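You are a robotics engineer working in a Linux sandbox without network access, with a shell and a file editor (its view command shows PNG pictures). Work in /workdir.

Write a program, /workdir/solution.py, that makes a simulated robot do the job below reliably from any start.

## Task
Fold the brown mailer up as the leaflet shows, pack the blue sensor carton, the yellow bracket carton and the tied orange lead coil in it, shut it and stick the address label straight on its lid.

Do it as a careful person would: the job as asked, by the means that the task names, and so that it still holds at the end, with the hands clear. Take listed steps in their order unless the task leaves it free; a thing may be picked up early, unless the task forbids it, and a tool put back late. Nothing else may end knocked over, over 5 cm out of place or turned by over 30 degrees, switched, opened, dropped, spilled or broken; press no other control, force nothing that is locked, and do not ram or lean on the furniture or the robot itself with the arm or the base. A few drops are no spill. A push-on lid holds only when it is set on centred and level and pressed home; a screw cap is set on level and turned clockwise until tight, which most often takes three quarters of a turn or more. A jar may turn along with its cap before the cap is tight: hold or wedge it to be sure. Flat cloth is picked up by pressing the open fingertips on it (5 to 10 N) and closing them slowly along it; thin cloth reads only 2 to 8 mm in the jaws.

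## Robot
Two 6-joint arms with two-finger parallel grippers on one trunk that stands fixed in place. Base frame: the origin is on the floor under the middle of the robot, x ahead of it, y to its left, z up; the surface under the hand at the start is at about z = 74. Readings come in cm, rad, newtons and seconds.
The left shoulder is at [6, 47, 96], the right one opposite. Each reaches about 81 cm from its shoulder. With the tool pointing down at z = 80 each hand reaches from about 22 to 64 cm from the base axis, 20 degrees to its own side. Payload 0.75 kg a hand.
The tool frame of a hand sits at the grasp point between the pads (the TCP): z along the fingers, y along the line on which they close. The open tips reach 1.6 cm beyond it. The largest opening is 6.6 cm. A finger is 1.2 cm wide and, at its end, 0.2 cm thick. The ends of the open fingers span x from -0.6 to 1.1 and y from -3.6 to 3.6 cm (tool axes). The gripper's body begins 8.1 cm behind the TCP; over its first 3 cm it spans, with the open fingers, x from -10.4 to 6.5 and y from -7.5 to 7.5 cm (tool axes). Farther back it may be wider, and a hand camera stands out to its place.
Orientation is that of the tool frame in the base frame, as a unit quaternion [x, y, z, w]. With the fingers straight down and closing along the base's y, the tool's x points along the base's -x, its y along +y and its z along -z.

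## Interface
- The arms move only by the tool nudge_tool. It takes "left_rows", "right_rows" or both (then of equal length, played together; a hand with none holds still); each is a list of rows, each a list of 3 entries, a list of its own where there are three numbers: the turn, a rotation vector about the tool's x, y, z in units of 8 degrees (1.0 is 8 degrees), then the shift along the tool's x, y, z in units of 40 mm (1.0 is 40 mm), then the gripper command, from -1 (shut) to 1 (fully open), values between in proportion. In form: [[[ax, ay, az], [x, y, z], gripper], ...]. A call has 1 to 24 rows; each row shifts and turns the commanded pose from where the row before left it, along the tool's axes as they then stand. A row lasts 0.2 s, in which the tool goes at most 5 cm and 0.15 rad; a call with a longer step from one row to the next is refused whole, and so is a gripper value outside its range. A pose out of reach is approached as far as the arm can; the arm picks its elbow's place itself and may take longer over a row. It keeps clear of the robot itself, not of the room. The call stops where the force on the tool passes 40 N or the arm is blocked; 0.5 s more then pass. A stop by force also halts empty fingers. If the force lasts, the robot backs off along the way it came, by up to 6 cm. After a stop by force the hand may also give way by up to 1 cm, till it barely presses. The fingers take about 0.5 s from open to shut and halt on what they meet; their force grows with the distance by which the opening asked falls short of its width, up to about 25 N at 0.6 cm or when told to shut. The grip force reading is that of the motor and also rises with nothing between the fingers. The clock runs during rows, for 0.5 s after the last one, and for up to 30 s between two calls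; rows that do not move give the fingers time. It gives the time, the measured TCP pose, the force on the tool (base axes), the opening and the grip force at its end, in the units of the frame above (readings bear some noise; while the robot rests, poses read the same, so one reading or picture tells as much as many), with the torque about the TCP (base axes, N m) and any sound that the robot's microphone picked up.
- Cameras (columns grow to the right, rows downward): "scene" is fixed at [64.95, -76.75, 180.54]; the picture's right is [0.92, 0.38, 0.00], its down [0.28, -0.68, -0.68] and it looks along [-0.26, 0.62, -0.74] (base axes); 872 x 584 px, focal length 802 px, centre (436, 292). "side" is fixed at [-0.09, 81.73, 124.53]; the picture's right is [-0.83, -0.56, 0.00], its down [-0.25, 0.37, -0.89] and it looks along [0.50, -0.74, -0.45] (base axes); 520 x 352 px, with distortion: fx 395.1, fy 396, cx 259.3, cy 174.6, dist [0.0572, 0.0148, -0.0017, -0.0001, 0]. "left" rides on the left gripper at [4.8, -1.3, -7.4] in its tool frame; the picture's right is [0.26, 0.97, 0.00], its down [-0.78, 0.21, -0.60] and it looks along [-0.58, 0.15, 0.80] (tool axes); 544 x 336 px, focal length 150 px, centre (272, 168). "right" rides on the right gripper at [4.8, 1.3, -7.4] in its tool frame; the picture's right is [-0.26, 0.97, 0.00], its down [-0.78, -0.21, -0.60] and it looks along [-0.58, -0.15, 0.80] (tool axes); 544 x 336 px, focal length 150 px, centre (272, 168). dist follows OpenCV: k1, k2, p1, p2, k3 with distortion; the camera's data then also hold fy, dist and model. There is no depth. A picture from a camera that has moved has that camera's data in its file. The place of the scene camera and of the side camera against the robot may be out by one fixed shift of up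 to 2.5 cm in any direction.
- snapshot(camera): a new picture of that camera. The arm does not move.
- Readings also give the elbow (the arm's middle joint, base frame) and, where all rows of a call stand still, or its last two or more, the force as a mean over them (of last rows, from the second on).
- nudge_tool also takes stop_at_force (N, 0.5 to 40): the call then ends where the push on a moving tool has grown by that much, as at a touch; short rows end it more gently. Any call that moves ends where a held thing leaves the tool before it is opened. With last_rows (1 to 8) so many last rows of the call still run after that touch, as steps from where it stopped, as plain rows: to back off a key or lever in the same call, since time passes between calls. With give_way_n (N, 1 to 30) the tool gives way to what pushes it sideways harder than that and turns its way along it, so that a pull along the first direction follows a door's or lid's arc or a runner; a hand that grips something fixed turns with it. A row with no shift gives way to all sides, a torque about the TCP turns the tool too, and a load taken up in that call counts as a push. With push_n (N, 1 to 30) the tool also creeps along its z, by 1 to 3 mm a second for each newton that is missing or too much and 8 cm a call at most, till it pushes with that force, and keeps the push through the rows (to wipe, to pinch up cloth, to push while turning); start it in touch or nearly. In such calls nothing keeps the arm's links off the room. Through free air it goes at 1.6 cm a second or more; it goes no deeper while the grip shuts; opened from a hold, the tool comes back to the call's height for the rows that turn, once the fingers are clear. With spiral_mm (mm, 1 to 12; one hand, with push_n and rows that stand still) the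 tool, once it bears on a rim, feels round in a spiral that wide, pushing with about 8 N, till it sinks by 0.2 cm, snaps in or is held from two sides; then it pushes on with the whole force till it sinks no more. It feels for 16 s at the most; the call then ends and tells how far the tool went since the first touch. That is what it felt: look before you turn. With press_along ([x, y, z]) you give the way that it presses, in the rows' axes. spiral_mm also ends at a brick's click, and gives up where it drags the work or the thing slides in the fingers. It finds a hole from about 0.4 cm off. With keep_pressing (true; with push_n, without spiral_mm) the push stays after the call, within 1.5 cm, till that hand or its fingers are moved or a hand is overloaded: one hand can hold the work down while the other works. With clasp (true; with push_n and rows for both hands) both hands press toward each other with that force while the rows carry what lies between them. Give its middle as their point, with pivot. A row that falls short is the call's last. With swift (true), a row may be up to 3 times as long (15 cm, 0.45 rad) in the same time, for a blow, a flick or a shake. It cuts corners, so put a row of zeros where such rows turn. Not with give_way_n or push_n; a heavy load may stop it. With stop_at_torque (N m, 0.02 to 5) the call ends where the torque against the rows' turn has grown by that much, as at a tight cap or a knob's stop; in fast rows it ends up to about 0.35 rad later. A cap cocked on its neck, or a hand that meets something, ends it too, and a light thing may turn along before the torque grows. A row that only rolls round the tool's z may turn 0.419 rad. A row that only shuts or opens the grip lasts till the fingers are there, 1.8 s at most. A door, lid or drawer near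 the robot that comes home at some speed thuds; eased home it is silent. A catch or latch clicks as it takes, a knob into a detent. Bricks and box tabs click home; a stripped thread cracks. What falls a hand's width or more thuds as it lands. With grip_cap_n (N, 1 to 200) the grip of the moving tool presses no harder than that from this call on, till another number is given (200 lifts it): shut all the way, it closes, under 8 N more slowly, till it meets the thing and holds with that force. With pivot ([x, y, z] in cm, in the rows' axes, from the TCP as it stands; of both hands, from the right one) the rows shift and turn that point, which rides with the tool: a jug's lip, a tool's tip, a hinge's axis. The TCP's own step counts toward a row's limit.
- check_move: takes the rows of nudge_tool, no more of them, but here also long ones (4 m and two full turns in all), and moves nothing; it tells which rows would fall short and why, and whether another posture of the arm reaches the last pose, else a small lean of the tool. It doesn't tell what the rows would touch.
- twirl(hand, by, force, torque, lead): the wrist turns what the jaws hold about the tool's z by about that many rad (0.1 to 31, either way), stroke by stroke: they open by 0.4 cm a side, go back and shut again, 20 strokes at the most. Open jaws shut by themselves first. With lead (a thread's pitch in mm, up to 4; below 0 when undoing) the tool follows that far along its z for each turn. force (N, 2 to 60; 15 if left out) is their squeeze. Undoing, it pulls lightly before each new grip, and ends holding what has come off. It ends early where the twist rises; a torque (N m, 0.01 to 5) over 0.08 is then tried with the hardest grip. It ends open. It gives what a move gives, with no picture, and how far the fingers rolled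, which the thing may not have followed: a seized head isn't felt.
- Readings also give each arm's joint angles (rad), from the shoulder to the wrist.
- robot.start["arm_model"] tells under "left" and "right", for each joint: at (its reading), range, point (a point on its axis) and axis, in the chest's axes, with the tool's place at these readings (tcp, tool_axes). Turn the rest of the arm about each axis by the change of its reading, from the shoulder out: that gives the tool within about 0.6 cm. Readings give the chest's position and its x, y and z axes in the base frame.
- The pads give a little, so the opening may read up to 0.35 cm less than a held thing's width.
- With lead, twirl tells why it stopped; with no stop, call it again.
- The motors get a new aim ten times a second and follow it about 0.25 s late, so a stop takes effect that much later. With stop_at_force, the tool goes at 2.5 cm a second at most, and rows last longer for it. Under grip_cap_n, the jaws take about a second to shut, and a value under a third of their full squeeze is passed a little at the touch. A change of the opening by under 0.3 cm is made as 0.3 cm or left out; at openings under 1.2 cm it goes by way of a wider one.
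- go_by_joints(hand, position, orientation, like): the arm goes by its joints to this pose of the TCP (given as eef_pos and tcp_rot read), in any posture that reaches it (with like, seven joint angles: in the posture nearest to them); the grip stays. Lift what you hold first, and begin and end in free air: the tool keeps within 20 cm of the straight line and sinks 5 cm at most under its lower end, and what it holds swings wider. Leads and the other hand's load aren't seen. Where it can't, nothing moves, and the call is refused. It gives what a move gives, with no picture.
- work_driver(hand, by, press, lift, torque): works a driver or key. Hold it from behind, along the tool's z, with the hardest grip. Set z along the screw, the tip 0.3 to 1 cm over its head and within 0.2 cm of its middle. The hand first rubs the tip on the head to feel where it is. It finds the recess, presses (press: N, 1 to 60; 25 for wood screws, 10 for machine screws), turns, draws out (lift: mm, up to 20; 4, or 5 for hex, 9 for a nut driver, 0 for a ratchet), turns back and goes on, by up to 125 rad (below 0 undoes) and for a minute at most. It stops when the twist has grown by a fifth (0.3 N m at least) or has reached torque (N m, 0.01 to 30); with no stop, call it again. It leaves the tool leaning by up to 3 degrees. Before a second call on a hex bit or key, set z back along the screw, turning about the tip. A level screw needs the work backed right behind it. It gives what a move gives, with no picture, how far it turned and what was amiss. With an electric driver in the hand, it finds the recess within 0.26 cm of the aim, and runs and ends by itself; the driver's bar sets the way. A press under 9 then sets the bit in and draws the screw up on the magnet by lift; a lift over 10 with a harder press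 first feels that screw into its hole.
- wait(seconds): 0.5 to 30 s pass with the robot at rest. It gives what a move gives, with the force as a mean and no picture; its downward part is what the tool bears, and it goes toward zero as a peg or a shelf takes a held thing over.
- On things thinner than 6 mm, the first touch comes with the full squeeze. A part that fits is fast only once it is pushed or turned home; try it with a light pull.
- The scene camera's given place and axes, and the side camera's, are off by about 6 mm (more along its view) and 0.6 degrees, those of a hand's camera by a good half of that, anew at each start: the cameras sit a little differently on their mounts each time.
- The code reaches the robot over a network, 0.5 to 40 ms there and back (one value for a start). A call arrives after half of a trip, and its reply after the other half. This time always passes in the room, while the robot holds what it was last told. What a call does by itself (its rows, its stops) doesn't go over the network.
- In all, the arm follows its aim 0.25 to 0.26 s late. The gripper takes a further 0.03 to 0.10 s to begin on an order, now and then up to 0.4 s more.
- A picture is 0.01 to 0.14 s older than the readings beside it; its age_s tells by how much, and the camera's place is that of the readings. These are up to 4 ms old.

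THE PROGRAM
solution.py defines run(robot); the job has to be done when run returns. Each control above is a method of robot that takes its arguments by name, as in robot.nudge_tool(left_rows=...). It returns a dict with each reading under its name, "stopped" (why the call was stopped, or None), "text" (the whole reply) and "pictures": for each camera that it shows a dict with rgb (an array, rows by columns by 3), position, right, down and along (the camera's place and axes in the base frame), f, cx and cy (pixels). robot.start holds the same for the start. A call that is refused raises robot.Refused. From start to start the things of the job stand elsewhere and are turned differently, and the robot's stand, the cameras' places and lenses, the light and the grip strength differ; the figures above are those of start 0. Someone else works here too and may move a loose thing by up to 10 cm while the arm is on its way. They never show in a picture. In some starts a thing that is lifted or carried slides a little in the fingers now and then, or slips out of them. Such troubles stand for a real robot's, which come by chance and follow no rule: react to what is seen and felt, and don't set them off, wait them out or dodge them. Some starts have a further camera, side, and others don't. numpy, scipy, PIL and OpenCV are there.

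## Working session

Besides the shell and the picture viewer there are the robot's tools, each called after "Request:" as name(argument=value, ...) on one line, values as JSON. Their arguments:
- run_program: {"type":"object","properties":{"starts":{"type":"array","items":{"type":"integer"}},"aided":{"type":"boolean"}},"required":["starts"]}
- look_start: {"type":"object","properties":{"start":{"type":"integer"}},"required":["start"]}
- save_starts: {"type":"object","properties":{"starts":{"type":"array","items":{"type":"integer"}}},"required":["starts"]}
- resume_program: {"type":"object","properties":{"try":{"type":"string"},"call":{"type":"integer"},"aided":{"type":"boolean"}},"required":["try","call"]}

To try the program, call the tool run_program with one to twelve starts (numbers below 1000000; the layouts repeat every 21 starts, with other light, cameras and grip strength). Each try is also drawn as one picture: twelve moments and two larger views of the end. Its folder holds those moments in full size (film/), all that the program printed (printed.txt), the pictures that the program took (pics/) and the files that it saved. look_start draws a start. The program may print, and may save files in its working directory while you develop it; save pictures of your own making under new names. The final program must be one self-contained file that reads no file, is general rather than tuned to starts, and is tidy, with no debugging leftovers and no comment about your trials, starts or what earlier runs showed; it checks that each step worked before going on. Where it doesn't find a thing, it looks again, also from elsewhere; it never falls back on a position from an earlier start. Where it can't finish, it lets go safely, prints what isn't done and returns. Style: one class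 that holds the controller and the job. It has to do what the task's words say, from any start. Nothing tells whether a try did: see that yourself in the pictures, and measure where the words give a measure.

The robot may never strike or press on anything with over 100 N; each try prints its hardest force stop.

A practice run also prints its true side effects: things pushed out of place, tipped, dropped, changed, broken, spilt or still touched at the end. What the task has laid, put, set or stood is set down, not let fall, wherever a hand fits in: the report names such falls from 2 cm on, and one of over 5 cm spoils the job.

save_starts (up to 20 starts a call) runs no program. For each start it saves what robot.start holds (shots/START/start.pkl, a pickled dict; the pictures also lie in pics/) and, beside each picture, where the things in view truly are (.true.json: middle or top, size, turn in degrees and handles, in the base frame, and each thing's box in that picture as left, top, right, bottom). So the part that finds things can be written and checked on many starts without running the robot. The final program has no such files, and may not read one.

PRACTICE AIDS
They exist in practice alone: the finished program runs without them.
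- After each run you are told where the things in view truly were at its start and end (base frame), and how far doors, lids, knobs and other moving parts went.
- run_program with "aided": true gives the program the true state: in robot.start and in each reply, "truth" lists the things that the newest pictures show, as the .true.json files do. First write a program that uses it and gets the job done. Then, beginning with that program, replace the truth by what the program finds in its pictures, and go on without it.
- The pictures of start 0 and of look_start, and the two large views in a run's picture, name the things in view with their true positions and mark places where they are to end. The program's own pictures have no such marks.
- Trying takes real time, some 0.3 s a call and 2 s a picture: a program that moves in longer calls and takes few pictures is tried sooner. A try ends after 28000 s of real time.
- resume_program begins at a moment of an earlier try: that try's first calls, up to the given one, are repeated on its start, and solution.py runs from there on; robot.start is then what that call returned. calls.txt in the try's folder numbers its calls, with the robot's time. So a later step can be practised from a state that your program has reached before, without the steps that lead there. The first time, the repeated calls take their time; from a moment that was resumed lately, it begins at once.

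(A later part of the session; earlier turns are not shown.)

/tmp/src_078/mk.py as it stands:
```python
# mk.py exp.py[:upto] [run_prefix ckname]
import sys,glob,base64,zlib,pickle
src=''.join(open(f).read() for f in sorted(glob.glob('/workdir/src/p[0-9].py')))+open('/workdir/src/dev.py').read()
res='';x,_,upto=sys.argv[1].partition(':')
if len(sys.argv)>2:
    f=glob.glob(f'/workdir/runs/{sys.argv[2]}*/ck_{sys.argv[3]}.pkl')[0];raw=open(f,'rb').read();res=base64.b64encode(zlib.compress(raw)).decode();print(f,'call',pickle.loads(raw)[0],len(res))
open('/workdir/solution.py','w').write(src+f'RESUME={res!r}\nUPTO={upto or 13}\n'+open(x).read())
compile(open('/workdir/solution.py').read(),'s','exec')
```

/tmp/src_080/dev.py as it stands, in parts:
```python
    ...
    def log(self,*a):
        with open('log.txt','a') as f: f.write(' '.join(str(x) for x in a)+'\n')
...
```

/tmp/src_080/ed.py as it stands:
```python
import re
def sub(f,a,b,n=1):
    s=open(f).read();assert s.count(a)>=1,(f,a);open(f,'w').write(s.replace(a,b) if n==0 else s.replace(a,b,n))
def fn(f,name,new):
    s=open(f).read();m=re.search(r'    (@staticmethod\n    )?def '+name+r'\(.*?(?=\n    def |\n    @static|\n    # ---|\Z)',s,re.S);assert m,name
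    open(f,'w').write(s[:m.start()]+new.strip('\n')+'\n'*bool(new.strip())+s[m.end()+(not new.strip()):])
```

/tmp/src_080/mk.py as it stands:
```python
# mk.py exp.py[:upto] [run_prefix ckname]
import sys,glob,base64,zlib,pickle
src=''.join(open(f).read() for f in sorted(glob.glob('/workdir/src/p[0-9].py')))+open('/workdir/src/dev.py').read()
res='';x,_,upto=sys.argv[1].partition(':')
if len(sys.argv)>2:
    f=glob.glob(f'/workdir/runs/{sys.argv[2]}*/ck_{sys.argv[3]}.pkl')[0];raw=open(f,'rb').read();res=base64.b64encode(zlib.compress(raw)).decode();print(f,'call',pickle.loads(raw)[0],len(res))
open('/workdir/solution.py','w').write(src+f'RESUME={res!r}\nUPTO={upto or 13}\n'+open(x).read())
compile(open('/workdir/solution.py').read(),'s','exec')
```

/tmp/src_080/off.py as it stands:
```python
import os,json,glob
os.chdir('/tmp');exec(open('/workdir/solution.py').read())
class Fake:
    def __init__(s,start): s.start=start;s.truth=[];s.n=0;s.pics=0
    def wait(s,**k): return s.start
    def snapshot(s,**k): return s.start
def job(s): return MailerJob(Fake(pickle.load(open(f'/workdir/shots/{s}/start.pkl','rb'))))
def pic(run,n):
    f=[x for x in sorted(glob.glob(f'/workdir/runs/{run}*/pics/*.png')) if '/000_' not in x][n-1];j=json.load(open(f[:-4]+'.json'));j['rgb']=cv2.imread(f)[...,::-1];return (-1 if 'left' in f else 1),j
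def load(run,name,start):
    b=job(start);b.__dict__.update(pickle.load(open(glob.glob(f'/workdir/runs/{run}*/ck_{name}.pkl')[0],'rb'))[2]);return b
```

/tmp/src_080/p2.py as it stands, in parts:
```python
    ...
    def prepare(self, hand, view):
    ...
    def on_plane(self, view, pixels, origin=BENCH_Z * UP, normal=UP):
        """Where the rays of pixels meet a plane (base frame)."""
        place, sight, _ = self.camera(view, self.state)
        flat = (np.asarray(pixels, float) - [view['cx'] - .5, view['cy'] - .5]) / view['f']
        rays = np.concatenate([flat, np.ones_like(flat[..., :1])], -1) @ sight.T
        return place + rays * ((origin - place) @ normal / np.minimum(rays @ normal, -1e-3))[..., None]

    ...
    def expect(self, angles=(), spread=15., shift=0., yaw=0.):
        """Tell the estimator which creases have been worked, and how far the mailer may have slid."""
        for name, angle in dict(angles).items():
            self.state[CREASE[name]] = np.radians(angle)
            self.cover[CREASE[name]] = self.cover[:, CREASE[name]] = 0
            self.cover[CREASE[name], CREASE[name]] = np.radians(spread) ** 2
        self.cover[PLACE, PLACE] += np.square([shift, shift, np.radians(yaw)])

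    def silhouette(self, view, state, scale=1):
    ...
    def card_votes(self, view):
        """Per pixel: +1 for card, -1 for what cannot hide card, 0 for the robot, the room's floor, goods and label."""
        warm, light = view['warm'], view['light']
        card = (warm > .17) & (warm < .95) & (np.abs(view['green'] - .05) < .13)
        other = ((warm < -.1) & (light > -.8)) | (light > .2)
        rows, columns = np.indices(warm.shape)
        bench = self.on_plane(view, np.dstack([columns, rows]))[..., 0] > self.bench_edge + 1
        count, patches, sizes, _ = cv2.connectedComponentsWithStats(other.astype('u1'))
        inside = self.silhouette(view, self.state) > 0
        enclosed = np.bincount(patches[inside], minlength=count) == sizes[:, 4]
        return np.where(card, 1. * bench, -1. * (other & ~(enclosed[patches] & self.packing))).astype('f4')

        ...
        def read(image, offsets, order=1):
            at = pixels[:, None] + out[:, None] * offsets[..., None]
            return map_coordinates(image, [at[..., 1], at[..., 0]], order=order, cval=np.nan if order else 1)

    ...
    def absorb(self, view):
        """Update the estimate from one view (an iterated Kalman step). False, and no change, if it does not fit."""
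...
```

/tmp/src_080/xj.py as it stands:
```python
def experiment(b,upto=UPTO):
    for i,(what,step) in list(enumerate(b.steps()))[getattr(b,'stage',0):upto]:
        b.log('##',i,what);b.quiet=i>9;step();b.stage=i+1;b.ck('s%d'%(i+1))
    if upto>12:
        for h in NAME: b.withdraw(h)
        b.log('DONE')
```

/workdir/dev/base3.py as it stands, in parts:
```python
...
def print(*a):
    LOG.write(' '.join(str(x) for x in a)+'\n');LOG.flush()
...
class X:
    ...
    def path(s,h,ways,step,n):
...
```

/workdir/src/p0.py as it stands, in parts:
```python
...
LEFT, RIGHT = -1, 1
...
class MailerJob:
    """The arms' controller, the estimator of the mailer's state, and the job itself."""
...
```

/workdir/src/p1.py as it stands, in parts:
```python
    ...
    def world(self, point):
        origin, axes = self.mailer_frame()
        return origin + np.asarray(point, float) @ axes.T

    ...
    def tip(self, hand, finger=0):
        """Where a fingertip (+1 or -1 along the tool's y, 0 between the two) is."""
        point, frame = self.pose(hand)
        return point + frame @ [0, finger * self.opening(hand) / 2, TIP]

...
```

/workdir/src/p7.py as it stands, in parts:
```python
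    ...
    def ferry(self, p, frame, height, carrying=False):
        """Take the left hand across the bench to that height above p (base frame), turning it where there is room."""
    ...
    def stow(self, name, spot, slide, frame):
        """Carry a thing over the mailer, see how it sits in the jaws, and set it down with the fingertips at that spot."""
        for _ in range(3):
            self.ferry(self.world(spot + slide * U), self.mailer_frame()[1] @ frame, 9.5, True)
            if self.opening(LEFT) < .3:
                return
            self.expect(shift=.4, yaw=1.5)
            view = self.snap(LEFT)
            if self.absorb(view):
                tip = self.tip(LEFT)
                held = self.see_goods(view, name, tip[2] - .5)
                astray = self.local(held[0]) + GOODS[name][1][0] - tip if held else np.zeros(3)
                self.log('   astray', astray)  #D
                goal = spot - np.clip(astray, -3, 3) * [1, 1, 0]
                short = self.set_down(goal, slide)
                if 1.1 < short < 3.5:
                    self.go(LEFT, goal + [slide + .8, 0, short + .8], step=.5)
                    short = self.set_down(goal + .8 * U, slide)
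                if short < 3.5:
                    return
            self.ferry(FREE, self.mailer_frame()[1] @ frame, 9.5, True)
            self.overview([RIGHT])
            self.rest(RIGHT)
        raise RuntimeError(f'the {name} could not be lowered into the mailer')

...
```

```bash
cd /workdir/src; cat p3.py
```

```text
    # ------------------------------------------------------------------ basic skills

    def land(self, hand, p, finger=0):
        """Lower a fingertip from just above p until something bears it."""
        for depth in (.4, .8, 1.2, 1.6):
            self.go(hand, np.subtract(p, depth * UP), finger=finger, step=.4, free=False)
            if self.tip(hand, finger)[2] > p[2] - depth + .2:
                break
        self.rep('land', hand, finger=finger)  #D
        self.settle(hand)

    def hold(self, hand, u, v, frame, gap, force=22.):
        """Pin the card to the bench with the fingertips."""
        self.move({hand: [dict(p=[u, v, max(self.tip(hand)[2], 7)], R=frame, gap=gap), dict(p=[u, v, 2.5]),
                          dict(p=[u, v, 1], step=.8)]})
        self.land(hand, [u, v, CARD])
        self.go(hand, F=-force * UP, rows=2)

    def rise(self, *hands, height=9.):
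        """Ease off, and draw the tools back along themselves to that height."""
        ways = {}
        for hand in hands:
            self.settle(hand)
            tip, along = self.tip(hand), self.pose(hand)[1][:, 2]
            ways[hand] = [dict(F=[0, 0, 0], rows=2), dict(p=tip + along * min((height - tip[2]) / min(along[2], -.5), 0))]
        self.move(ways)

    def glide(self, hand, spot, frame, gap):
        """Bring the outer fingertip inward just over the bench until the card's edge at that spot stops it."""
        out, spot = hand * U, np.array([*spot, 0.])
        way = dict(finger=-hand, gap=gap, R=frame)
        self.move({hand: [dict(way, p=spot + 2.4 * out + 4 * UP), dict(way, p=spot + 2.4 * out + .7 * UP, step=1.2)]})
        self.land(hand, spot + 2.4 * out, -hand)
        spot[2], correction = self.tip(hand, -hand)[2], np.zeros(3)
        for ahead, height in ((1.9, .3), (1.3, .17), (.7, .07), (-.5, .02), (-1.1, .02), (-1.7, .02)):
            goal = spot + ahead * out + height * UP
            self.go(hand, goal + correction, finger=-hand, step=.5, free=False)
            correction += (goal - self.tip(hand, -hand)) * [0, 1, .8]
            self.rep('glide', hand, finger=-hand)  #D
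            if ahead < 0 and ((self.tip(hand, -hand) - spot) @ out < .3 or np.linalg.norm(self.felt(hand)) > 24):
                break
        self.settle(hand)
        stopped = self.tip(hand, -hand)
        self.move({hand: [dict(F=-2 * out - 6 * UP, rows=2), dict(F=-8 * out - 3 * UP, rows=2)]}, free=False)
        self.rep('seated', hand, finger=-hand)  #D
        return stopped[2] < spot[2] + .35 and (stopped - self.tip(hand, -hand)) @ out < 1.2

    def poke(self, hand, length, top, force=7.):
        """Raise a flat flap by its free edge: push toward its crease and carry the edge up by friction."""
        out, hold = hand * U, self.force[-hand] * UP
        hinge = self.tip(hand, -hand) - length * out
        for _ in range(4):
            self.settle(hand)
            arm = self.tip(hand, -hand) - hinge
            now, radius = np.arctan2(arm[2], arm @ out), np.hypot(arm[2], arm @ out)
            self.log('   lever %.0f r %.1f' % (np.degrees(now), radius), self.tip(hand, -hand), self.felt(hand).round())  #D
            if now > top - .2 or radius < length - .9:
                break
            ways = [dict(F=-force * out - 2 * UP, rows=2)] if now < .05 else []
            for angle in np.linspace(now, min(now + .5, top), 6)[1:]:
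                ray, round_ = np.cos(angle) * out + np.sin(angle) * UP, np.cos(angle) * UP - np.sin(angle) * out
                ways.append(dict(p=hinge + radius * ray, finger=-hand, F=1.5 * round_ - force * ray))
            self.move({hand: ways, -hand: [dict(F=hold + .6 * force * out, rows=2), dict(rows=len(ways) - 1)]}, free=False)
        self.settle(hand)
        self.move({hand: [dict(F=[0, 0, 0], rows=2), dict(p=hinge + (length + 1.3) * out + 2.5 * UP, finger=-hand, step=1.5)],
                   -hand: [dict(F=hold, rows=2), dict(rows=2)]}, free=False)
        return hinge

    def from_base(self, way):
        """A way point given in the base frame, in the mailer's frame."""
        axes = self.mailer_frame()[1]
        return {key: self.local(value) if key == 'p' else axes.T @ value if key in 'RF' else value for key, value in way.items()}

    def drag(self, x, y):
        """One stroke: slide and turn the blank toward its working place under a fingertip of each hand."""
        origin, axes = self.mailer_frame()
        swing = np.clip(wrap(-np.pi / 2 - self.state[PLACE[2]]), -1.1, 1.1)
        pivot, goal = self.world(4 * V), np.array([x + 4, y, BENCH_Z])
        arms = self.world(DRAG_SPOTS) - pivot
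        paths = np.array([pivot + arms, (pivot + goal) / 2 + arms] + [goal + arms @ spin(UP, a).T for a in np.linspace(0, swing, 5)])
        nearest = max(self.bench_edge + 3, 25)
        cost = 5 * np.maximum([nearest, -21] - paths[..., :2].min(0), 0).sum(1) + np.maximum(paths[..., 0].max(0) - 45, 0)
        far = {hand: np.maximum(np.linalg.norm((paths - SHOULDER[hand])[..., :2], axis=2).max(0) - 57, 0) for hand in NAME}
        chosen = {hand: ((-hand * paths[..., 1]).min(0) - cost - 9 * far[hand] - .1 * np.abs(paths[-1, :, 0] - x)).argmax() for hand in NAME}
        frames = {hand: axes.T @ tool(180, 6, hand * 105) for hand in NAME}
        self.move({hand: dict(p=DRAG_SPOTS[chosen[hand]] + 8 * UP, R=frames[hand], gap=0) for hand in NAME})
        for hand in NAME:
            self.hold(hand, *DRAG_SPOTS[chosen[hand]][:2], frames[hand], 0, 7)
        for starts, ends in zip(paths, paths[1:]):
            legs = {hand: (starts[i] + self.tip(hand)[2] * UP, ends[i] - starts[i]) for hand, i in chosen.items()}
            length = max(np.linalg.norm(way) for _, way in legs.values())
            ways = {hand: self.from_base(dict(p=start + way, F=-7 * UP + 2.5 * unit(way + 1e-6) - hand * V, rows=1 + int(length / 1.5)))
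                    for hand, (start, way) in legs.items()}
            if length > .1 and not self.move({hand: [dict(F=way['F']), way] for hand, way in ways.items()}, free=False):
                break
        self.rep('dragged', LEFT, RIGHT)  #D
        self.rise(*NAME)
        self.state[PLACE] = [*(goal - spin(UP, swing) @ axes @ (4 * V))[:2], self.state[PLACE[2]] + swing]
        self.expect(shift=.7 + .08 * np.linalg.norm(goal - pivot) + abs(swing), yaw=2 + 5 * abs(swing))

    def inspect(self, hand, target, lean=40., distance=13.):
        self.move({hand: self.gaze(target, distance, inward(hand, lean))})
        return self.look(hand)

    # ------------------------------------------------------------------ walls and ears

    def pinch_ear(self, end):
        """Stand the left ear of the front (-1) or back (+1) wall up and pinch it. The ear's angle, or None."""
        root = -9.
        if self.angle((WALL[end] + ' ear', LEFT)) < 14:
            if not self.glide(LEFT, (-14, end * 7.9), inward(LEFT, 20), 3.5):
                return None
            root = self.poke(LEFT, 5, .92)[0]
        else:
            self.go(LEFT, [-17, end * 7.9, 3], inward(LEFT, 42), gap=3.5, finger=1)
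        lean, pitch = (12, -35) if end > 0 else (2, 45)
        under = [dict(p=[root - out, end * 7.9, z], R=inward(LEFT, tilt, pitch=t * pitch), finger=1)
                 for out, z, tilt, t in ((6, .55, 42, 0), (4.4, .55, 42, 0), (3.2, 1.1, 42, 0), (2, 2, 25, 0),
                                         (1, 2.6, lean + 4, .2), (.2 + 2.8 * np.tan(np.radians(lean)), 2.8, lean, 1))]
        self.move({LEFT: under + [dict(gap=0, finger=1, rows=4), dict(rows=2)]}, step=1, free=False)
        self.rep('pinch', LEFT)  #D
        self.peek('pinched')  #D
        self.settle(LEFT)
        return 90 - lean if self.opening(LEFT) > .08 else None

    def crank_wall(self, end, ear, x, y):
        """Fold a wall over onto the floor by its pinched ear, so that it springs back upright; halfway, slide to x, y."""
        hinge, root = np.array([0, end * 5.65, CARD / 2]), np.array([-9, 0, CARD / 2])
        tip, frame, holder = self.tip(LEFT), self.pose(LEFT)[1], inward(RIGHT, 15, 90)

        def bent(angle, back=0., **way):
            own, wall = turn(V, np.interp(angle, *EAR_PATH[end]) - ear), turn(U, end * angle)
            point = hinge + wall @ (root + own @ (tip - back * frame[:, 2] - root) - hinge) + .2 * UP
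            return dict(way, p=point, R=wall @ own @ frame)

        def over(angle, up=0., out=0., **way):
            return dict(way, p=hinge + turn(U, angle) @ [2, 4.9, -CARD / 2] + up * UP + out * U)

        def crank(first, last):
            self.move({LEFT: [bent(a) for a in np.linspace(first, last, 1 + abs(last - first) // 5)[1:]] + [dict(rows=2)]}, free=False)

        self.rise(RIGHT, height=5)
        self.hold(RIGHT, 18.5, -1, holder, 0, 9)
        crank(0, 60)
        slide = self.local([x, y, BENCH_Z])
        if np.linalg.norm(slide) > .5:
            self.move({LEFT: dict(p=bent(60)['p'] + slide), RIGHT: dict(p=self.tip(RIGHT) + slide, F=2.5 * unit(slide) - 8 * UP)},
                      step=1.2, free=False)
            self.go(RIGHT, F=-10 * UP)
        self.state[PLACE[:2]] = x, y
        if end < 0:
            crank(60, 165)
            self.last = self.robot.wait(seconds=20)
            self.peek('dwelt')  #D
            crank(165, 100)
        else:
            crank(60, 140)
            self.rise(RIGHT, height=10)
            self.move({RIGHT: [over(138, 8, 15, R=inward(RIGHT, 25)), over(138, 6), over(138, 1, step=1.5)]})
            self.move({RIGHT: [over(a, F=(135 - a) * UP, rows=3) for a in (145, 150, 155, 161)],
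                       LEFT: [bent(a, rows=3) for a in (145, 150, 155, 161)]}, free=False)
            self.last = self.robot.wait(seconds=12)
            self.peek('dwelt')  #D
            self.move({RIGHT: over(135, F=[0, 0, 0], rows=6), LEFT: bent(138, rows=6)}, free=False)
            self.move({RIGHT: [over(138, 7), over(138, 8, 16)]})
            self.hold(RIGHT, 18.5, -1, holder, 0, 10)
            crank(138, 88)
        self.move({LEFT: [dict(gap=2.5, rows=3), bent(94 - 6 * end, 8)]}, free=False)

    def fold_ear(self, hand, end):
        """Push an ear in round its upright crease, far enough that it springs back to nearly square."""
        wall = turn(U, end * self.angle(WALL[end]))

        def beside(radius, angle, height):
            a = np.radians(angle)
            return end * 5.65 * V + wall @ [hand * (9 + radius * np.cos(a)), end * height, radius * np.sin(a)] + CARD / 2 * UP

        frame = inward(hand, 52, -105, 168 if end > 0 else 180)
        self.move({hand: [dict(p=[hand * 16.5, end * 11.5, 7.5], R=frame, gap=0), dict(p=beside(7, -58, 2.6), step=2)]})
        arc = [beside(*way) for way in ((5.8, -70, 2.1), (3.9, -55, 1.9), (3.7, -15, 1.8), (3.7, 15, 2.2), (3.8, 40, 2.7), (3.9, 65, 3.1),
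                                        (4, 90, 3), (4.1, 112, 2.6), (4.2, 132, 2.2), (4.3, 146, 1.9))]
        self.move({hand: [dict(p=p, rows=4 if 0 < i < 6 else 2) for i, p in enumerate(arc)]}, free=False)
        self.last = self.robot.wait(seconds=4)
        self.peek('ear')  #D
        self.move({hand: [dict(p=beside(4, 115, 1.8)), dict(p=beside(4, 60, 1.8)), dict(p=[hand * 17, end * 3, 5])]}, step=2, free=False)

    def pinch_front(self, hand):
        """Take the front wall from above, to hold the mailer by it. True if there is card in the jaws."""
        v = self.on_panel('front', 0, -9)[1]
        self.move({hand: [dict(p=[hand * 8, v, 10], R=inward(hand, 15, 180), gap=4, F=[0, 0, 0]), dict(p=[hand * 6, v, 7]),
                          dict(p=[hand * 5, v, 3.2], step=1)]})
        self.move({hand: [dict(gap=0, rows=3), dict(rows=2)]}, free=False)
        self.settle(hand)
        self.go(hand, F=-16 * UP, rows=2, free=False)
        self.rep('front pinch', hand)  #D
        return .08 < self.opening(hand) < .5

    def slide(self, hand, x, y):
        """Slide the mailer by its pinched front wall to that place, square to the robot."""
        self.settle(hand)
        tip = self.tip(hand)
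        self.go(hand, F=[0, 0, 0], rows=2, free=False)
        self.state[PLACE] = x, y, -np.pi / 2
        self.move({hand: [dict(p=tip + .2 * UP, R=inward(hand, 15, 180, pitch=2), step=1), dict(p=tip, F=-16 * UP, rows=2)]}, free=False)

    def let_go(self, hand, gap=3.5, height=12.):
        self.settle(hand)
        self.move({hand: [dict(F=[0, 0, 0], rows=2), dict(gap=gap, rows=3)]}, free=False)
        self.rise(hand, height=height)

    @staticmethod
    def roll_ways(hand, path, **more):
        return [dict(p=[hand * u, np.interp(pitch, (24, 30), (-.6, .7)), z], R=inward(hand, lean, pitch=pitch), gap=gap, finger=hand, **more)
                for u, z, lean, gap, pitch in path]

    def get_under(self, hand, pivot):
        """Tip the mailer about its far edge by the pinched front wall, and put a fingertip under the raised flap."""
        self.settle(-hand)
        entry, tip, frame = self.roll_ways(hand, ROLL_ENTRY), self.tip(-hand), self.pose(-hand)[1]
        edge, most = -hand * pivot * U, 290 / (pivot + 21)

        def tipped(part):
            roll = turn(V, -hand * most * part)
            return dict(p=edge + roll @ (tip - edge) + .3 * part * UP, R=roll @ frame, F=[0, 0, 0])

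        self.move({hand: entry[:2]}, step=2)
        self.move({-hand: [tipped(part) for part in (0, .3, .6, .85, 1)]}, free=False)
        self.move({hand: entry[2:4]}, step=1)
        self.peek('under')  #D
        self.move({-hand: [tipped(part) for part in (.7, .4, .15, 0)] + [dict(F=-16 * UP - 2 * V, rows=2)],
                   hand: [dict(entry[4], rows=4), dict(rows=2)]}, free=False)

    def squeeze_wall(self, hand):
        """Close the jaws on the foot of the rolled wall, rising so that its tabs ride over the floor. Its thickness."""
        for attempt in range(3):
            ways = self.roll_ways(hand, [(u, z + .3 * attempt * i, *rest) for i, (u, z, *rest) in enumerate(ROLL_SQUEEZE)], rows=2)
            self.move({hand: ways}, free=False)
            self.rep('squeezed', hand)  #D
            self.peek()  #D
            if self.opening(hand) < 1.2:
                break
            self.move({hand: [dict(gap=3.7, finger=-hand, rows=2), *self.roll_ways(hand, ROLL_OVER[-1:])]}, step=1, free=False)
        return self.opening(hand)

    def draw_wall(self, hand, push):
        """Push the squeezed inner wall outward, against the other hand's hold, and draw it down by friction."""
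        self.settle(hand)
        inner, hold = self.tip(hand, hand), self.force[-hand]
        self.move({hand: [dict(p=inner, finger=hand, gap=1.5, F=push * hand * U, rows=3), dict(rows=1),
                          dict(p=[*inner[:2], .9], finger=hand, F=push * (hand * U - .7 * UP), rows=5), dict(rows=2)],
                   -hand: [dict(F=hold - .6 * push * hand * U, rows=3), dict(rows=8)]}, free=False)
        self.rep('drawn', hand)  #D
        self.peek()  #D
        self.settle(hand)
        self.move({hand: dict(F=2 * hand * U, rows=3), -hand: dict(F=hold, rows=3)}, free=False)

    def press_ridge(self, hand, u):
        """Press on the top of a rolled wall that stands at u."""
        self.move({hand: [dict(p=[u, .7, 2.5], gap=2.2, F=[0, 0, 0], rows=2), dict(p=[u, .7, 7.6], step=1.3), dict(gap=0, rows=3),
                          dict(p=[u, .7, 6], step=.6), dict(F=-18 * UP, rows=3), dict(rows=3)]}, free=False)
        self.rep('ridge', hand)  #D
        self.peek()  #D

    def roll_wall(self, hand, path):
        """Roll a side flap over the ears, and work it down until its tabs click into their slots. Its thickness."""
        self.move({hand: self.roll_ways(hand, path)}, step=1, free=False)
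        self.peek('rolled')  #D
        thickness, u = self.squeeze_wall(hand), self.tip(hand)[0]
        if .6 < thickness < 1.2 and not self.clicks:
            self.draw_wall(hand, 11)
            if not self.clicks:
                self.move({hand: [dict(p=[u, .7, 2.2], F=[0, 0, 0], rows=3), dict(gap=0, rows=3), dict(rows=1)]}, free=False)
                self.draw_wall(hand, 13)
            if not self.clicks:
                self.press_ridge(hand, u - .15 * hand)
        self.let_go(hand, gap=4.5)
        return thickness
```

```bash
cd /workdir/src; cp -r /workdir/src /tmp/src_083; cat > /tmp/e1.py <<'E'
exec(open('/workdir/src/ed.py').read())
sub('p2.py',"""        other = ((warm < -.1) & (light > -.8)) | (light > .2)
        rows,""","""        blue = cv2.dilate((warm < -.6).astype('u1'), np.ones((7, 7))) > 0
        other = (((warm < -.1) & (light > -.8)) | (light > .2)) & ~(blue & self.packing)
        rows,""")
sub('p7.py',"""        for _ in range(3):
            self.ferry(self.world(spot + slide * U)""","""        for attempt in range(3):
            self.ferry(self.world(spot + slide * U)""")
sub('p7.py',"            if self.absorb(view):\n                tip = self.tip(LEFT)","            if self.absorb(view) or attempt:\n                tip = self.tip(LEFT)")
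E
python3 /tmp/e1.py; python3 mk.py xj.py; cat > /tmp/t1.py <<'E'
exec(open('/workdir/src/off.py').read())
MailerJob.log=lambda s,*a:None
import sys
for run,st,ck,ns in(('083_start46',4,'s9',[64,66]),('083_start50',8,'s9',[73,75]),('083_start52',10,'label',[102]),('083_start47',5,'label',None),('083_start48',6,'label',None)):
    if ns is None:
        import re
        ns=[int(x) for x in re.findall(r'look pic(\d+) . BAD',open(f'/workdir/runs/{run}/log.txt').read())]
    for n in ns:
        b=load(run,ck,st);b.packing=True;h,p=pic(run,n);v=b.prepare(h,p);b.expect(shift=.4,yaw=1.5)
        ok=b.absorb(v);vo=b.card_votes(v)[b.silhouette(v,b.state)>0]
        print(run,n,ok,(vo<0).sum()/(vo>0).sum(),np.percentile(v['warm'],[.5,2,5]))
E
python3 /tmp/t1.py
```

```text
083_start46 64 True 0.0010976948408342481 [-1.04 -0.37 -0.2 ]
083_start46 66 True 0.000983140191607748 [-1.04 -0.37 -0.2 ]
083_start50 73 True 0.0 [-0.81 -0.23 -0.22]
083_start50 75 True 0.0 [-0.8  -0.23 -0.22]
083_start52 102 False 0.10284920083391244 [-0.23 -0.22 -0.21]
083_start47 23 False 0.0901566280402394 [-0.88 -0.74 -0.24]
083_start48 100 False 0.33442581621076517 [-0.25 -0.23 -0.22]
```

```bash
cd /workdir/src; cat p4.py p6.py
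```

```text
    # ------------------------------------------------------------------ lid

    def lid_angle(self):
        """How far the lid has come from upright."""
        return self.angle('back') + self.angle('lid') - 90

    def enter_wings(self):
        """Pinch both wings, crank them square, and lower the lid by them until they are inside the side walls."""
        start, spread = self.lid_angle(), {hand: self.angle(('wing', hand)) for hand in NAME}

        def bent(hand, wing, lid=start, radius=3., up=0., **way):
            frame, tilt, swing = inward(hand, 20, 0), turn(U, lid), turn(UP, -hand * wing)
            grip = [hand * 8.2, 0, 6.8 - 1.1 * hand] + swing @ (radius * hand * U - up * frame[:, 2])
            return dict(way, p=LID_HINGE + tilt @ grip, R=tilt @ swing @ frame)

        self.move({hand: [bent(hand, wing, radius=7, up=8, gap=4.5), bent(hand, wing, up=5), bent(hand, wing, step=1)]
                   for hand, wing in spread.items()})
        self.move({hand: [dict(gap=0, rows=3), dict(rows=2)] for hand in NAME}, free=False)
        self.rep('wings', *NAME)  #D
        held = min(map(self.opening, NAME)) > .08
        if held:
            self.move({hand: [bent(hand, angle) for angle in np.linspace(wing, 93, 16)[1:]] for hand, wing in spread.items()}, free=False)
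            self.peek('square')  #D
            self.move({hand: [bent(hand, 93, lid, F=turn(U, lid) @ (-3 * UP), rows=2) for lid in np.linspace(start, 52, 10)]
                       for hand in NAME}, free=False)
            self.rep('lowered', *NAME)  #D
        for hand in (RIGHT, LEFT):
            clear = bent(hand, *((93, 52) if held else (spread[hand], start)), 3, 3.2 + hand)
            self.move({hand: [dict(F=[0, 0, 0]), dict(gap=2, rows=3), clear, dict(p=clear['p'] + 6 * hand * U + UP),
                              dict(p=[hand * 18, -3, 13], R=inward(hand, 0, pitch=10))]}, step=2, free=False)
            if hand == RIGHT and held:
                self.expect({('wing', side): 90 for side in NAME}, 1, shift=.7, yaw=2)
                self.expect({'lid': 50, 'tuck': 36}, 4)
                self.pin_lid(hand)
        return held

    def pin_lid(self, hand):
        """Hold the mailer with one fingertip on its side wall, against the wing, and the half-shut lid with the other."""
        self.inspect(hand, [hand * 6, -1, 7], 55, 11)
        self.ck('lowered')  #D
        way = dict(finger=-hand, R=inward(hand, 62), gap=OPEN)
        self.move({hand: [dict(way, p=[hand * 12, 1, 8]), dict(way, p=[hand * 7.5, 1, 7.6], step=.8), dict(rows=2)]}, free=False)
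        self.land(hand, [hand * 7.5, 1, 6.3], -hand)
        if self.tip(hand, -hand)[2] > 5.4:
            self.move({hand: [dict(F=-16 * UP, rows=3), dict(gap=5.2, finger=-hand, rows=3)]}, free=False)
        self.rep('pinned', hand, finger=-hand)  #D
        self.peek()  #D

    def on_lid(self, lid, tuck, radius, along):
        """A point on the tuck, that far from its crease, at these angles of lid (from upright) and tuck."""
        return LID_HINGE + turn(U, lid) @ (LID_LENGTH * UP + radius * turn(U, tuck) @ UP) + along * U

    def crease_tuck(self, hand):
        """Pinch the tuck from above and crank it over, bearing down through the lid so that the mailer stays put."""
        lid = self.lid_angle()

        def bent(angle, radius=3., **way):
            return dict(way, p=self.on_lid(lid, angle, radius, hand), R=turn(U, lid + angle) @ inward(hand, 20, 0))

        self.move({hand: [bent(0, 9, gap=4.5), bent(0, 6), bent(0, step=1)]})
        self.move({hand: [dict(gap=0, rows=3), dict(rows=2)]}, free=False)
        held = self.opening(hand) > .08
        self.rep('tuck', hand)  #D
        if held:
            self.move({hand: [bent(0, F=-6 * UP, rows=2)] + [bent(a) for a in range(6, 85, 6)]}, free=False)
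            self.last = self.robot.wait(seconds=4)
            self.rep('cranked', hand)  #D
            self.peek()  #D
            self.move({hand: [bent(a) for a in range(78, 45, -6)] + [dict(F=[0, 0, 0])]}, free=False)
        self.move({hand: [dict(gap=3, rows=3), bent(48 * held, 8.5)]}, free=False)
        return held

    def close_lid(self, hand):
        """Squeeze lid and tuck into a wedge between the fingers, and swing it into the mailer."""
        start = self.lid_angle()

        def wedge(lid, tuck, gap, radius=3.6, **way):
            frame = turn(U, lid - np.interp(tuck, (30, 120), (45, 29))) @ inward(hand, 0, 0)
            return dict(way, p=self.on_lid(lid, tuck, radius, hand), finger=hand, gap=gap, R=frame)

        self.move({hand: [dict(wedge(start, 30, OPEN), p=self.on_lid(start, 0, 5, hand) + 4 * UP), wedge(start, 15, OPEN)]}, step=2)
        self.move({hand: [wedge(start, tuck, gap) for tuck, gap in zip(range(30, 121, 15), (OPEN, OPEN, OPEN, 6.3, 5.6, 4.8, 3.9))]},
                  step=.5, free=False)
        self.move({hand: [wedge(lid, 120, 3.9, rows=3) for lid in np.linspace(start, 72, 5)[1:]]}, free=False)
        self.rep('wedge', hand, finger=hand)  #D
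        self.peek()  #D
        self.ck('entered')  #D
        self.rise(-hand, height=10)
        self.hand_over_tuck(hand)

    def hand_over_tuck(self, hand):
        """Let the tuck spring against the front wall, while the finger on the lid stays there and pushes it down."""
        self.settle(hand)
        arm = self.tip(hand, -hand) - LID_HINGE
        ways = [dict(p=LID_HINGE + turn(U, more) @ arm, finger=-hand, gap=gap, R=inward(hand, lean, 0, pitch=pitch), F=-2 * UP, rows=3)
                for more, pitch, gap, lean in ((2, 30, 3.9, 0), (4, 14, 4.2, 6), (8, 8, 5.7, 12), (19, 8, 6, 12))]
        self.move({hand: ways + [dict(F=-6 * UP, rows=2), dict(rows=2)]}, free=False)
        self.rep('down', hand, finger=-hand)  #D
        self.peek('down')  #D
        self.rise(hand, height=13)

    def press_lid(self, hand):
        """Press the front of the lid down with closed fingertips. True if it went home."""
        self.move({hand: [dict(p=[0, -2.8, 13], R=inward(hand, 30, 0), gap=0), dict(p=[0, -2.9, 10])]})
        self.move({hand: [dict(p=[0, -3.4, 6.2], step=.5), dict(F=-9 * UP, rows=3), dict(rows=3)]}, free=False)
        self.rep('pressed', hand)  #D
        home = self.tip(hand)[2] < 6.8
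        self.rise(hand, height=11)
        return home

    # ------------------------------------------------------------------ label

    def find_label(self):
        """Look over the right of the bench for the label on its feeder. Its middle and axes (base frame), or None."""
        for x, y in ((39, -35), (31, -36), (48, -36), (40, -27), (40, -44)):
            spot = np.array([x, y, LABEL_Z])
            self.move({RIGHT: [dict(p=self.tip(RIGHT) * [1, 1, 0] + 20 * UP), self.from_base(dict(self.gaze(spot, 16, tool(-90, 10)), sweep=True))]})
            seen = self.see_label(self.snap(RIGHT), spot, np.eye(3), 17)
            if seen:
                return seen
        return None

    def see_label(self, view, near, axes, within):
        """The label's middle and axes (base frame), if it lies in that plane within that far of that place."""
        disc = cv2.getStructuringElement(cv2.MORPH_ELLIPSE, (int(view['f'] / max(self.project(view, near)[1], 10)) * 2 + 1,) * 2)
        for light in (.3, 0, -.3, -.6):
            white, solid = (view['light'] > light) & (np.abs(view['warm'] - .02) < .12), np.zeros(view['warm'].shape, 'u1')
            cv2.drawContours(solid, cv2.findContours(white.astype('u1'), cv2.RETR_EXTERNAL, cv2.CHAIN_APPROX_NONE)[0], -1, 1, -1)
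            for middle, size, own in self.patches(view, cv2.morphologyEx(solid, cv2.MORPH_OPEN, disc), near, axes):
                if np.linalg.norm(middle - near) < within and np.abs(np.divide(size, LABEL_SIZE) - 1).max() < .13:
                    return self.fit_label(view, middle, own)
        return None

    def fit_label(self, view, middle, axes):
        """Refine the label's place by its four edges; its known size tells how far off it is."""
        eye, offsets = self.camera(view, self.state)[0], np.arange(-.6, .61, .03)
        normals = np.repeat([U, -U, V, -V], 12, 0)
        points = (normals + np.cross(UP, normals) * np.tile(np.linspace(-.8, .8, 12), 4)[:, None]) * [*LABEL_SIZE, 0] / 2
        gradient = np.c_[normals[:, :2], np.cross(points, normals)[:, 2], (points * normals).sum(1)]
        for _ in range(2):
            at = self.project(view, middle + (points[:, None] + normals[:, None] * offsets[:, None]) @ axes.T)[0]
            profile = map_coordinates(view['rgb'][..., 2].astype('f4'), [at[..., 1], at[..., 0]], order=1)
            miss, change = offsets[4:-4][(profile[:, :-8] - profile[:, 8:]).argmax(1)], np.zeros(4)
            for scale in (1, .3, .1, .05, .05):
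                weight = 1 / (1 + np.square((miss - gradient @ change) / scale))
                change = np.linalg.solve(gradient.T * weight @ gradient, gradient.T * weight @ miss)
            middle, axes = eye + (middle + axes[:, :2] @ change[:2] - eye) / (1 + change[3]), axes @ spin(UP, change[2])
        self.log('  label', middle, np.degrees(np.arctan2(-axes[0, 1], axes[1, 1])).round(1), np.median(np.abs(miss - gradient @ change)).round(2))  #D
        return middle, axes

    @staticmethod
    def label_grip(lean, swing):
        """Tool axes in the label's own: leaning toward its far end, and swung about the closing line."""
        return tool(-90, lean) @ turn(V, swing)

    def label_attitude(self, middle, axes):
        """The lean and swing in which the hand best gets at the label's free end."""
        def room(lean, swing):
            frame, tip = axes @ self.label_grip(lean, swing), middle + axes @ [-4.4, 0, -1]
            body = tip + np.array([(x, y, -z) for x in (-2.6, 2.6) for y, z in ((4.5, 6.7), (6, 8.8), (6, 11.3), (.5, 22))]) @ frame.T
            q = np.array([inverse(RIGHT, tip + axes @ shift - frame @ [0, 2.5, TIP], frame) for shift in ([0, 0, 0], [-2, 2, 5], [4, 0, 10])])
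            return min(np.maximum(body[:, 0] - BASE_FRONT, body[:, 2] - BASE_TOP).min() / 8, q[:, 4].min() - .3,
                       ([2.95, 2.4, 2.75] - np.abs(q[:, [2, 3, 5]])).min())

        return max(((lean, swing) for lean in range(25, 56, 3) for swing in (-15, -8, 0, 8, 15)),
                   key=lambda pair: min(room(*pair), .08) * 600 + pair[0] - abs(pair[1]) / 4)

    def take_label(self, middle, axes):
        """Scoop the label's free end up, pinch it and peel it off its feeder. The tool's swing."""
        lean, swing = self.label_attitude(middle, axes)

        def at(along, up, **way):
            return self.from_base(dict(way, p=middle + axes @ [along, 0, up], finger=1, R=axes @ self.label_grip(lean, swing)))

        self.move({RIGHT: [at(-5.5, 9, gap=OPEN, sweep=True), at(-5.5, 4.5), dict(rows=2)]}, step=1.3)
        middle, axes = self.see_label(self.snap(RIGHT), middle, axes, 3) or (middle, axes)
        slope = np.tan(np.radians(lean))
        back, low = -4.5 - slope / 2, -.5 - .65 / slope
        self.move({RIGHT: [at(back, 2, gap=5), at(back, -.3, step=.6), at(-4.2, low, step=.4)]})
        self.move({RIGHT: [at(-3.3, low - .2), at(-2.9, -.3), at(-2.6, .6), dict(gap=0, finger=1, rows=7), dict(rows=3)]}, step=.3, free=False)
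        self.lab('pinched')  #D
        self.move({RIGHT: [at(-2.2, 1.4), at(-1.2, 3), at(.2, 5.5), at(.2, 9, step=1)]}, step=.35, free=False)
        return swing

    def lay_label(self, swing):
        """Bring the label over the lid, see how it sits in the fingers, and lay it down far end first."""
        square, slant = turn(UP, 90), turn(V, 25)
        frame = square @ self.label_grip(65, swing)
        hover = LABEL_PLACE + [0, -2, 5.2]
        self.move({RIGHT: [dict(R=square @ self.label_grip(8, swing), p=self.tip(RIGHT) * [1, 1, 0] + 19 * UP, sweep=True),
                           dict(p=hover + [6, -2, 5], R=square @ self.label_grip(30, swing)), dict(p=hover + 3 * UP, R=frame)],
                   LEFT: self.gaze([3.5, 1, LID_TOP + 1], 11, inward(LEFT, 30, 180, pitch=-10))})
        self.go(RIGHT, hover, step=.6)
        view = self.snap(LEFT)
        self.absorb(view)
        to_base, tip = self.mailer_frame()[1], self.tip(RIGHT)
        seen = self.see_label(view, self.world(tip + square @ slant @ (2.3 * U)), to_base @ square @ slant, 3)
        self.lab('hover')  #D
        if not seen:
            return False
        middle, axes = self.local(seen[0]), to_base.T @ seen[1]
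        mend = square @ slant @ axes.T
        frame, arm = mend @ frame, mend @ (tip - middle) - square @ slant @ (4 * U)
        end, length = LABEL_PLACE + 4 * V, -arm @ square @ slant[:, 0]
        self.log('arm', arm, length, Rotation.from_matrix(mend).as_rotvec(degrees=True))  #D
        self.move({RIGHT: [dict(p=end + arm + .8 * UP, R=frame, step=.5), dict(p=end + arm, step=.3)]}, free=False)
        self.lab('touch')  #D
        self.move({RIGHT: [dict(p=end + turn(U, angle) @ arm, rows=2) for angle in (6, 12, 18)]}, free=False)
        self.lab('laid')  #D
        self.move({LEFT: [dict(p=LABEL_PLACE + [0, 2.8, 3], R=inward(LEFT, 35, 0), gap=0), dict(p=LABEL_PLACE + [0, 2.8, .6], step=.6)]})
        self.land(LEFT, LABEL_PLACE + 2.8 * V)
        self.go(LEFT, F=-10 * UP, rows=3, free=False)
        self.lab('pressed')  #D
        self.ck('pressed')  #D
        self.move({RIGHT: [dict(gap=2.5, finger=1, rows=5), dict(rows=2)]}, free=False)
        self.lab('opened')  #D
        tip = self.tip(RIGHT, 1)
        self.go(RIGHT, tip - 5 * V + .5 * UP, finger=1, step=.4, free=False)
        self.go(RIGHT, tip - 4 * V + 6 * UP, square @ self.label_grip(40, swing))
        self.rise(LEFT)
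        return True

    def rub_label(self):
        """Dab the whole label down, from the end that is stuck toward the other."""
        self.move({RIGHT: dict(p=[16, -8, 15], R=inward(RIGHT, 25), gap=OPEN), LEFT: dict(p=LABEL_PLACE + [0, 3, 1.5])})
        for v in (3.3, 1.7, 0, -1.7, -3.3):
            spots = [LABEL_PLACE + [u, v, 0] for u in (0, -2.2, 2.2)]
            self.move({LEFT: [way for spot in spots for way in (
                dict(p=spot + 1.3 * UP), dict(p=spot, rows=2), dict(F=-8 * UP), dict(rows=2), dict(p=spot + 1.3 * UP, F=[0, 0, 0], rows=2))]},
                free=False)
        self.rise(LEFT, height=12)
```

```bash
cd /workdir/src; cat > /tmp/e1.py <<'E'
exec(open('/workdir/src/ed.py').read())
fn('p2.py','card_votes','''
    def card_votes(self, view):
        """Per pixel: +1 for card, -1 for what cannot hide card, 0 for the robot, the room's floor, goods and label."""
        warm, light = view['warm'], view['light']
        card = (warm > .17) & (warm < .95) & (np.abs(view['green'] - .05) < .13)
        other = (warm < -.1) & (light > -.8)
        other = other & (warm > -.5) if self.packing else other | (light > .2)
        rows, columns = np.indices(warm.shape)
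        bench = self.on_plane(view, np.dstack([columns, rows]))[..., 0] > self.bench_edge + 1
        return np.where(card, 1. * bench, -1. * other).astype('f4')
''')
E
python3 /tmp/e1.py; python3 mk.py xj.py; cat > /tmp/t1.py <<'E'
exec(open('/workdir/src/off.py').read())
MailerJob.log=lambda s,*a:None
import sys,re
for d in sorted(glob.glob('/workdir/runs/08[13]_*')):
    run=os.path.basename(d);st=int(run.split('start')[1])%21;L=open(d+'/log.txt').read();out=[]
    for ck,a,z in (('s9','## 9','## 10'),('s12','## 12','DONE')):
        if a not in L: continue
        part=L.split(a)[1].split(z)[0]
        for n,h,ok in re.findall(r'look pic(\d+) (.) (\w+)',part):
            b=load(run,ck,st);b.packing=True;h,p=pic(run,int(n));v=b.prepare(h,p);b.expect(shift=.5,yaw=1.5)
            o=b.absorb(v);vo=b.card_votes(v)[b.silhouette(v,b.state)>0]
            out.append('%s%s%.1f'%(ok[0],'+' if o else 'X',100*(vo<0).sum()/(vo>0).sum()))
    print(run,*out)
E
python3 /tmp/t1.py
```

```text
081_start21 o+1.9 o+1.1 o+0.9 o+1.0 o+1.1 o+1.6 o+0.0 o+0.0 o+0.0
081_start22 o+2.0 o+1.0
081_start23 o+1.7 o+0.9 o+0.6 o+0.9 o+0.9 o+1.2 o+0.0 B+0.0 o+0.0
081_start32 o+1.8 o+0.9 o+0.8 o+1.0 o+1.1 o+1.7 o+0.1 o+0.2 o+0.2
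081_start33 o+1.6 o+1.1 o+0.8 o+0.9 o+1.0 o+1.4 o+0.0 B+0.1 o+0.0
081_start36 o+1.8 o+0.8 o+0.6 o+0.9 o+1.0 o+1.4 o+0.1 B+0.0 o+0.0
081_start37 o+1.5 o+0.8 o+0.6 o+0.8 o+1.0 o+1.3 o+0.0 o+0.0 o+0.0
081_start39 o+1.7 o+0.9 o+0.8 o+1.0 o+1.0 o+1.6 o+0.1 B+0.0 o+0.0
081_start40 o+1.4 o+0.8 o+0.6 o+0.7 o+0.8 o+1.2 o+0.0 o+0.0 o+0.0
081_start41 o+2.2 o+1.1 o+0.7 o+0.9 o+1.0 o+1.6 o+0.0 o+0.0 o+0.0
083_start42 o+1.8 o+0.8 o+0.5 o+0.8 o+0.9 o+1.4 o+0.1 B+0.2 o+0.0
083_start43 B+2.1 o+0.1 o+2.0 o+1.2 o+0.9 o+1.0 o+1.1 o+1.8 o+0.0 B+0.0 o+0.0
083_start44 o+1.9 o+0.9 o+0.7 o+1.0 o+1.0 o+1.7 o+0.0 o+0.0 o+0.0
083_start45 o+1.9 o+1.0 o+0.9 o+1.1 o+1.3 o+2.0 o+0.1 o+0.0 o+0.0
083_start46 B+2.8 o+0.2 B+2.7 o+0.2 B+2.8 o+0.2
083_start47 o+1.7 o+0.9 o+0.7 o+1.0 o+1.1 o+1.6 o+0.0 o+0.0 o+0.0
083_start48 o+1.8 o+1.0 o+0.6 o+0.8 o+0.9 o+1.2 o+0.0 B+0.4 o+0.0
083_start49 o+2.0 o+0.9 o+0.7 o+0.9 o+1.0 o+1.5 o+0.0 B+0.2 o+0.0
083_start50 B+2.8 o+0.1 B+2.7 o+0.1 B+2.7 o+0.0
083_start52 o+1.4 o+0.7 o+0.7 o+0.9 o+1.0 o+1.4 o+0.0 B+0.0 o+0.0
```

```bash
cd /workdir/src; cat fin.py; python3 fin.py; wc -l ../solution.py; tail -12 ../solution.py; grep -n "self.log\|self.rep\|self.peek\|#D\|self.ck\|self.told\|self.lab(" ../solution.py | head; python3 -m pyflakes ../solution.py 2>&1 | head
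```

```text
import glob,re
src=''.join(open(f).read() for f in sorted(glob.glob('/workdir/src/p[0-9].py')))
src=''.join(l for l in src.splitlines(True) if not l.rstrip().endswith('#D'))
src=src.rstrip('\n')+'\n\n\ndef run(robot):\n    MailerJob(robot).run()\n'
assert not re.search(r'self\.(log|rep|peek|ck|told|lab|seen|heard|dbg|tips|fits)\b',src)
compile(src,'s','exec');open('/workdir/solution.py','w').write(src);print(len(src.splitlines()),'lines')
1617 lines
1617 ../solution.py
            print('The mailer is folded, packed, shut and labelled.')
        except (RuntimeError, self.robot.Refused) as trouble:
            print(f'Stopped: {trouble}. Not done:', ', '.join(what for what, _ in left))
        for hand in NAME:
            try:
                self.withdraw(hand)
            except (RuntimeError, self.robot.Refused) as trouble:
                print(f'The {NAME[hand]} hand stays where it is: {trouble}.')


def run(robot):
    MailerJob(robot).run()
python3.13: No module named pyflakes
```

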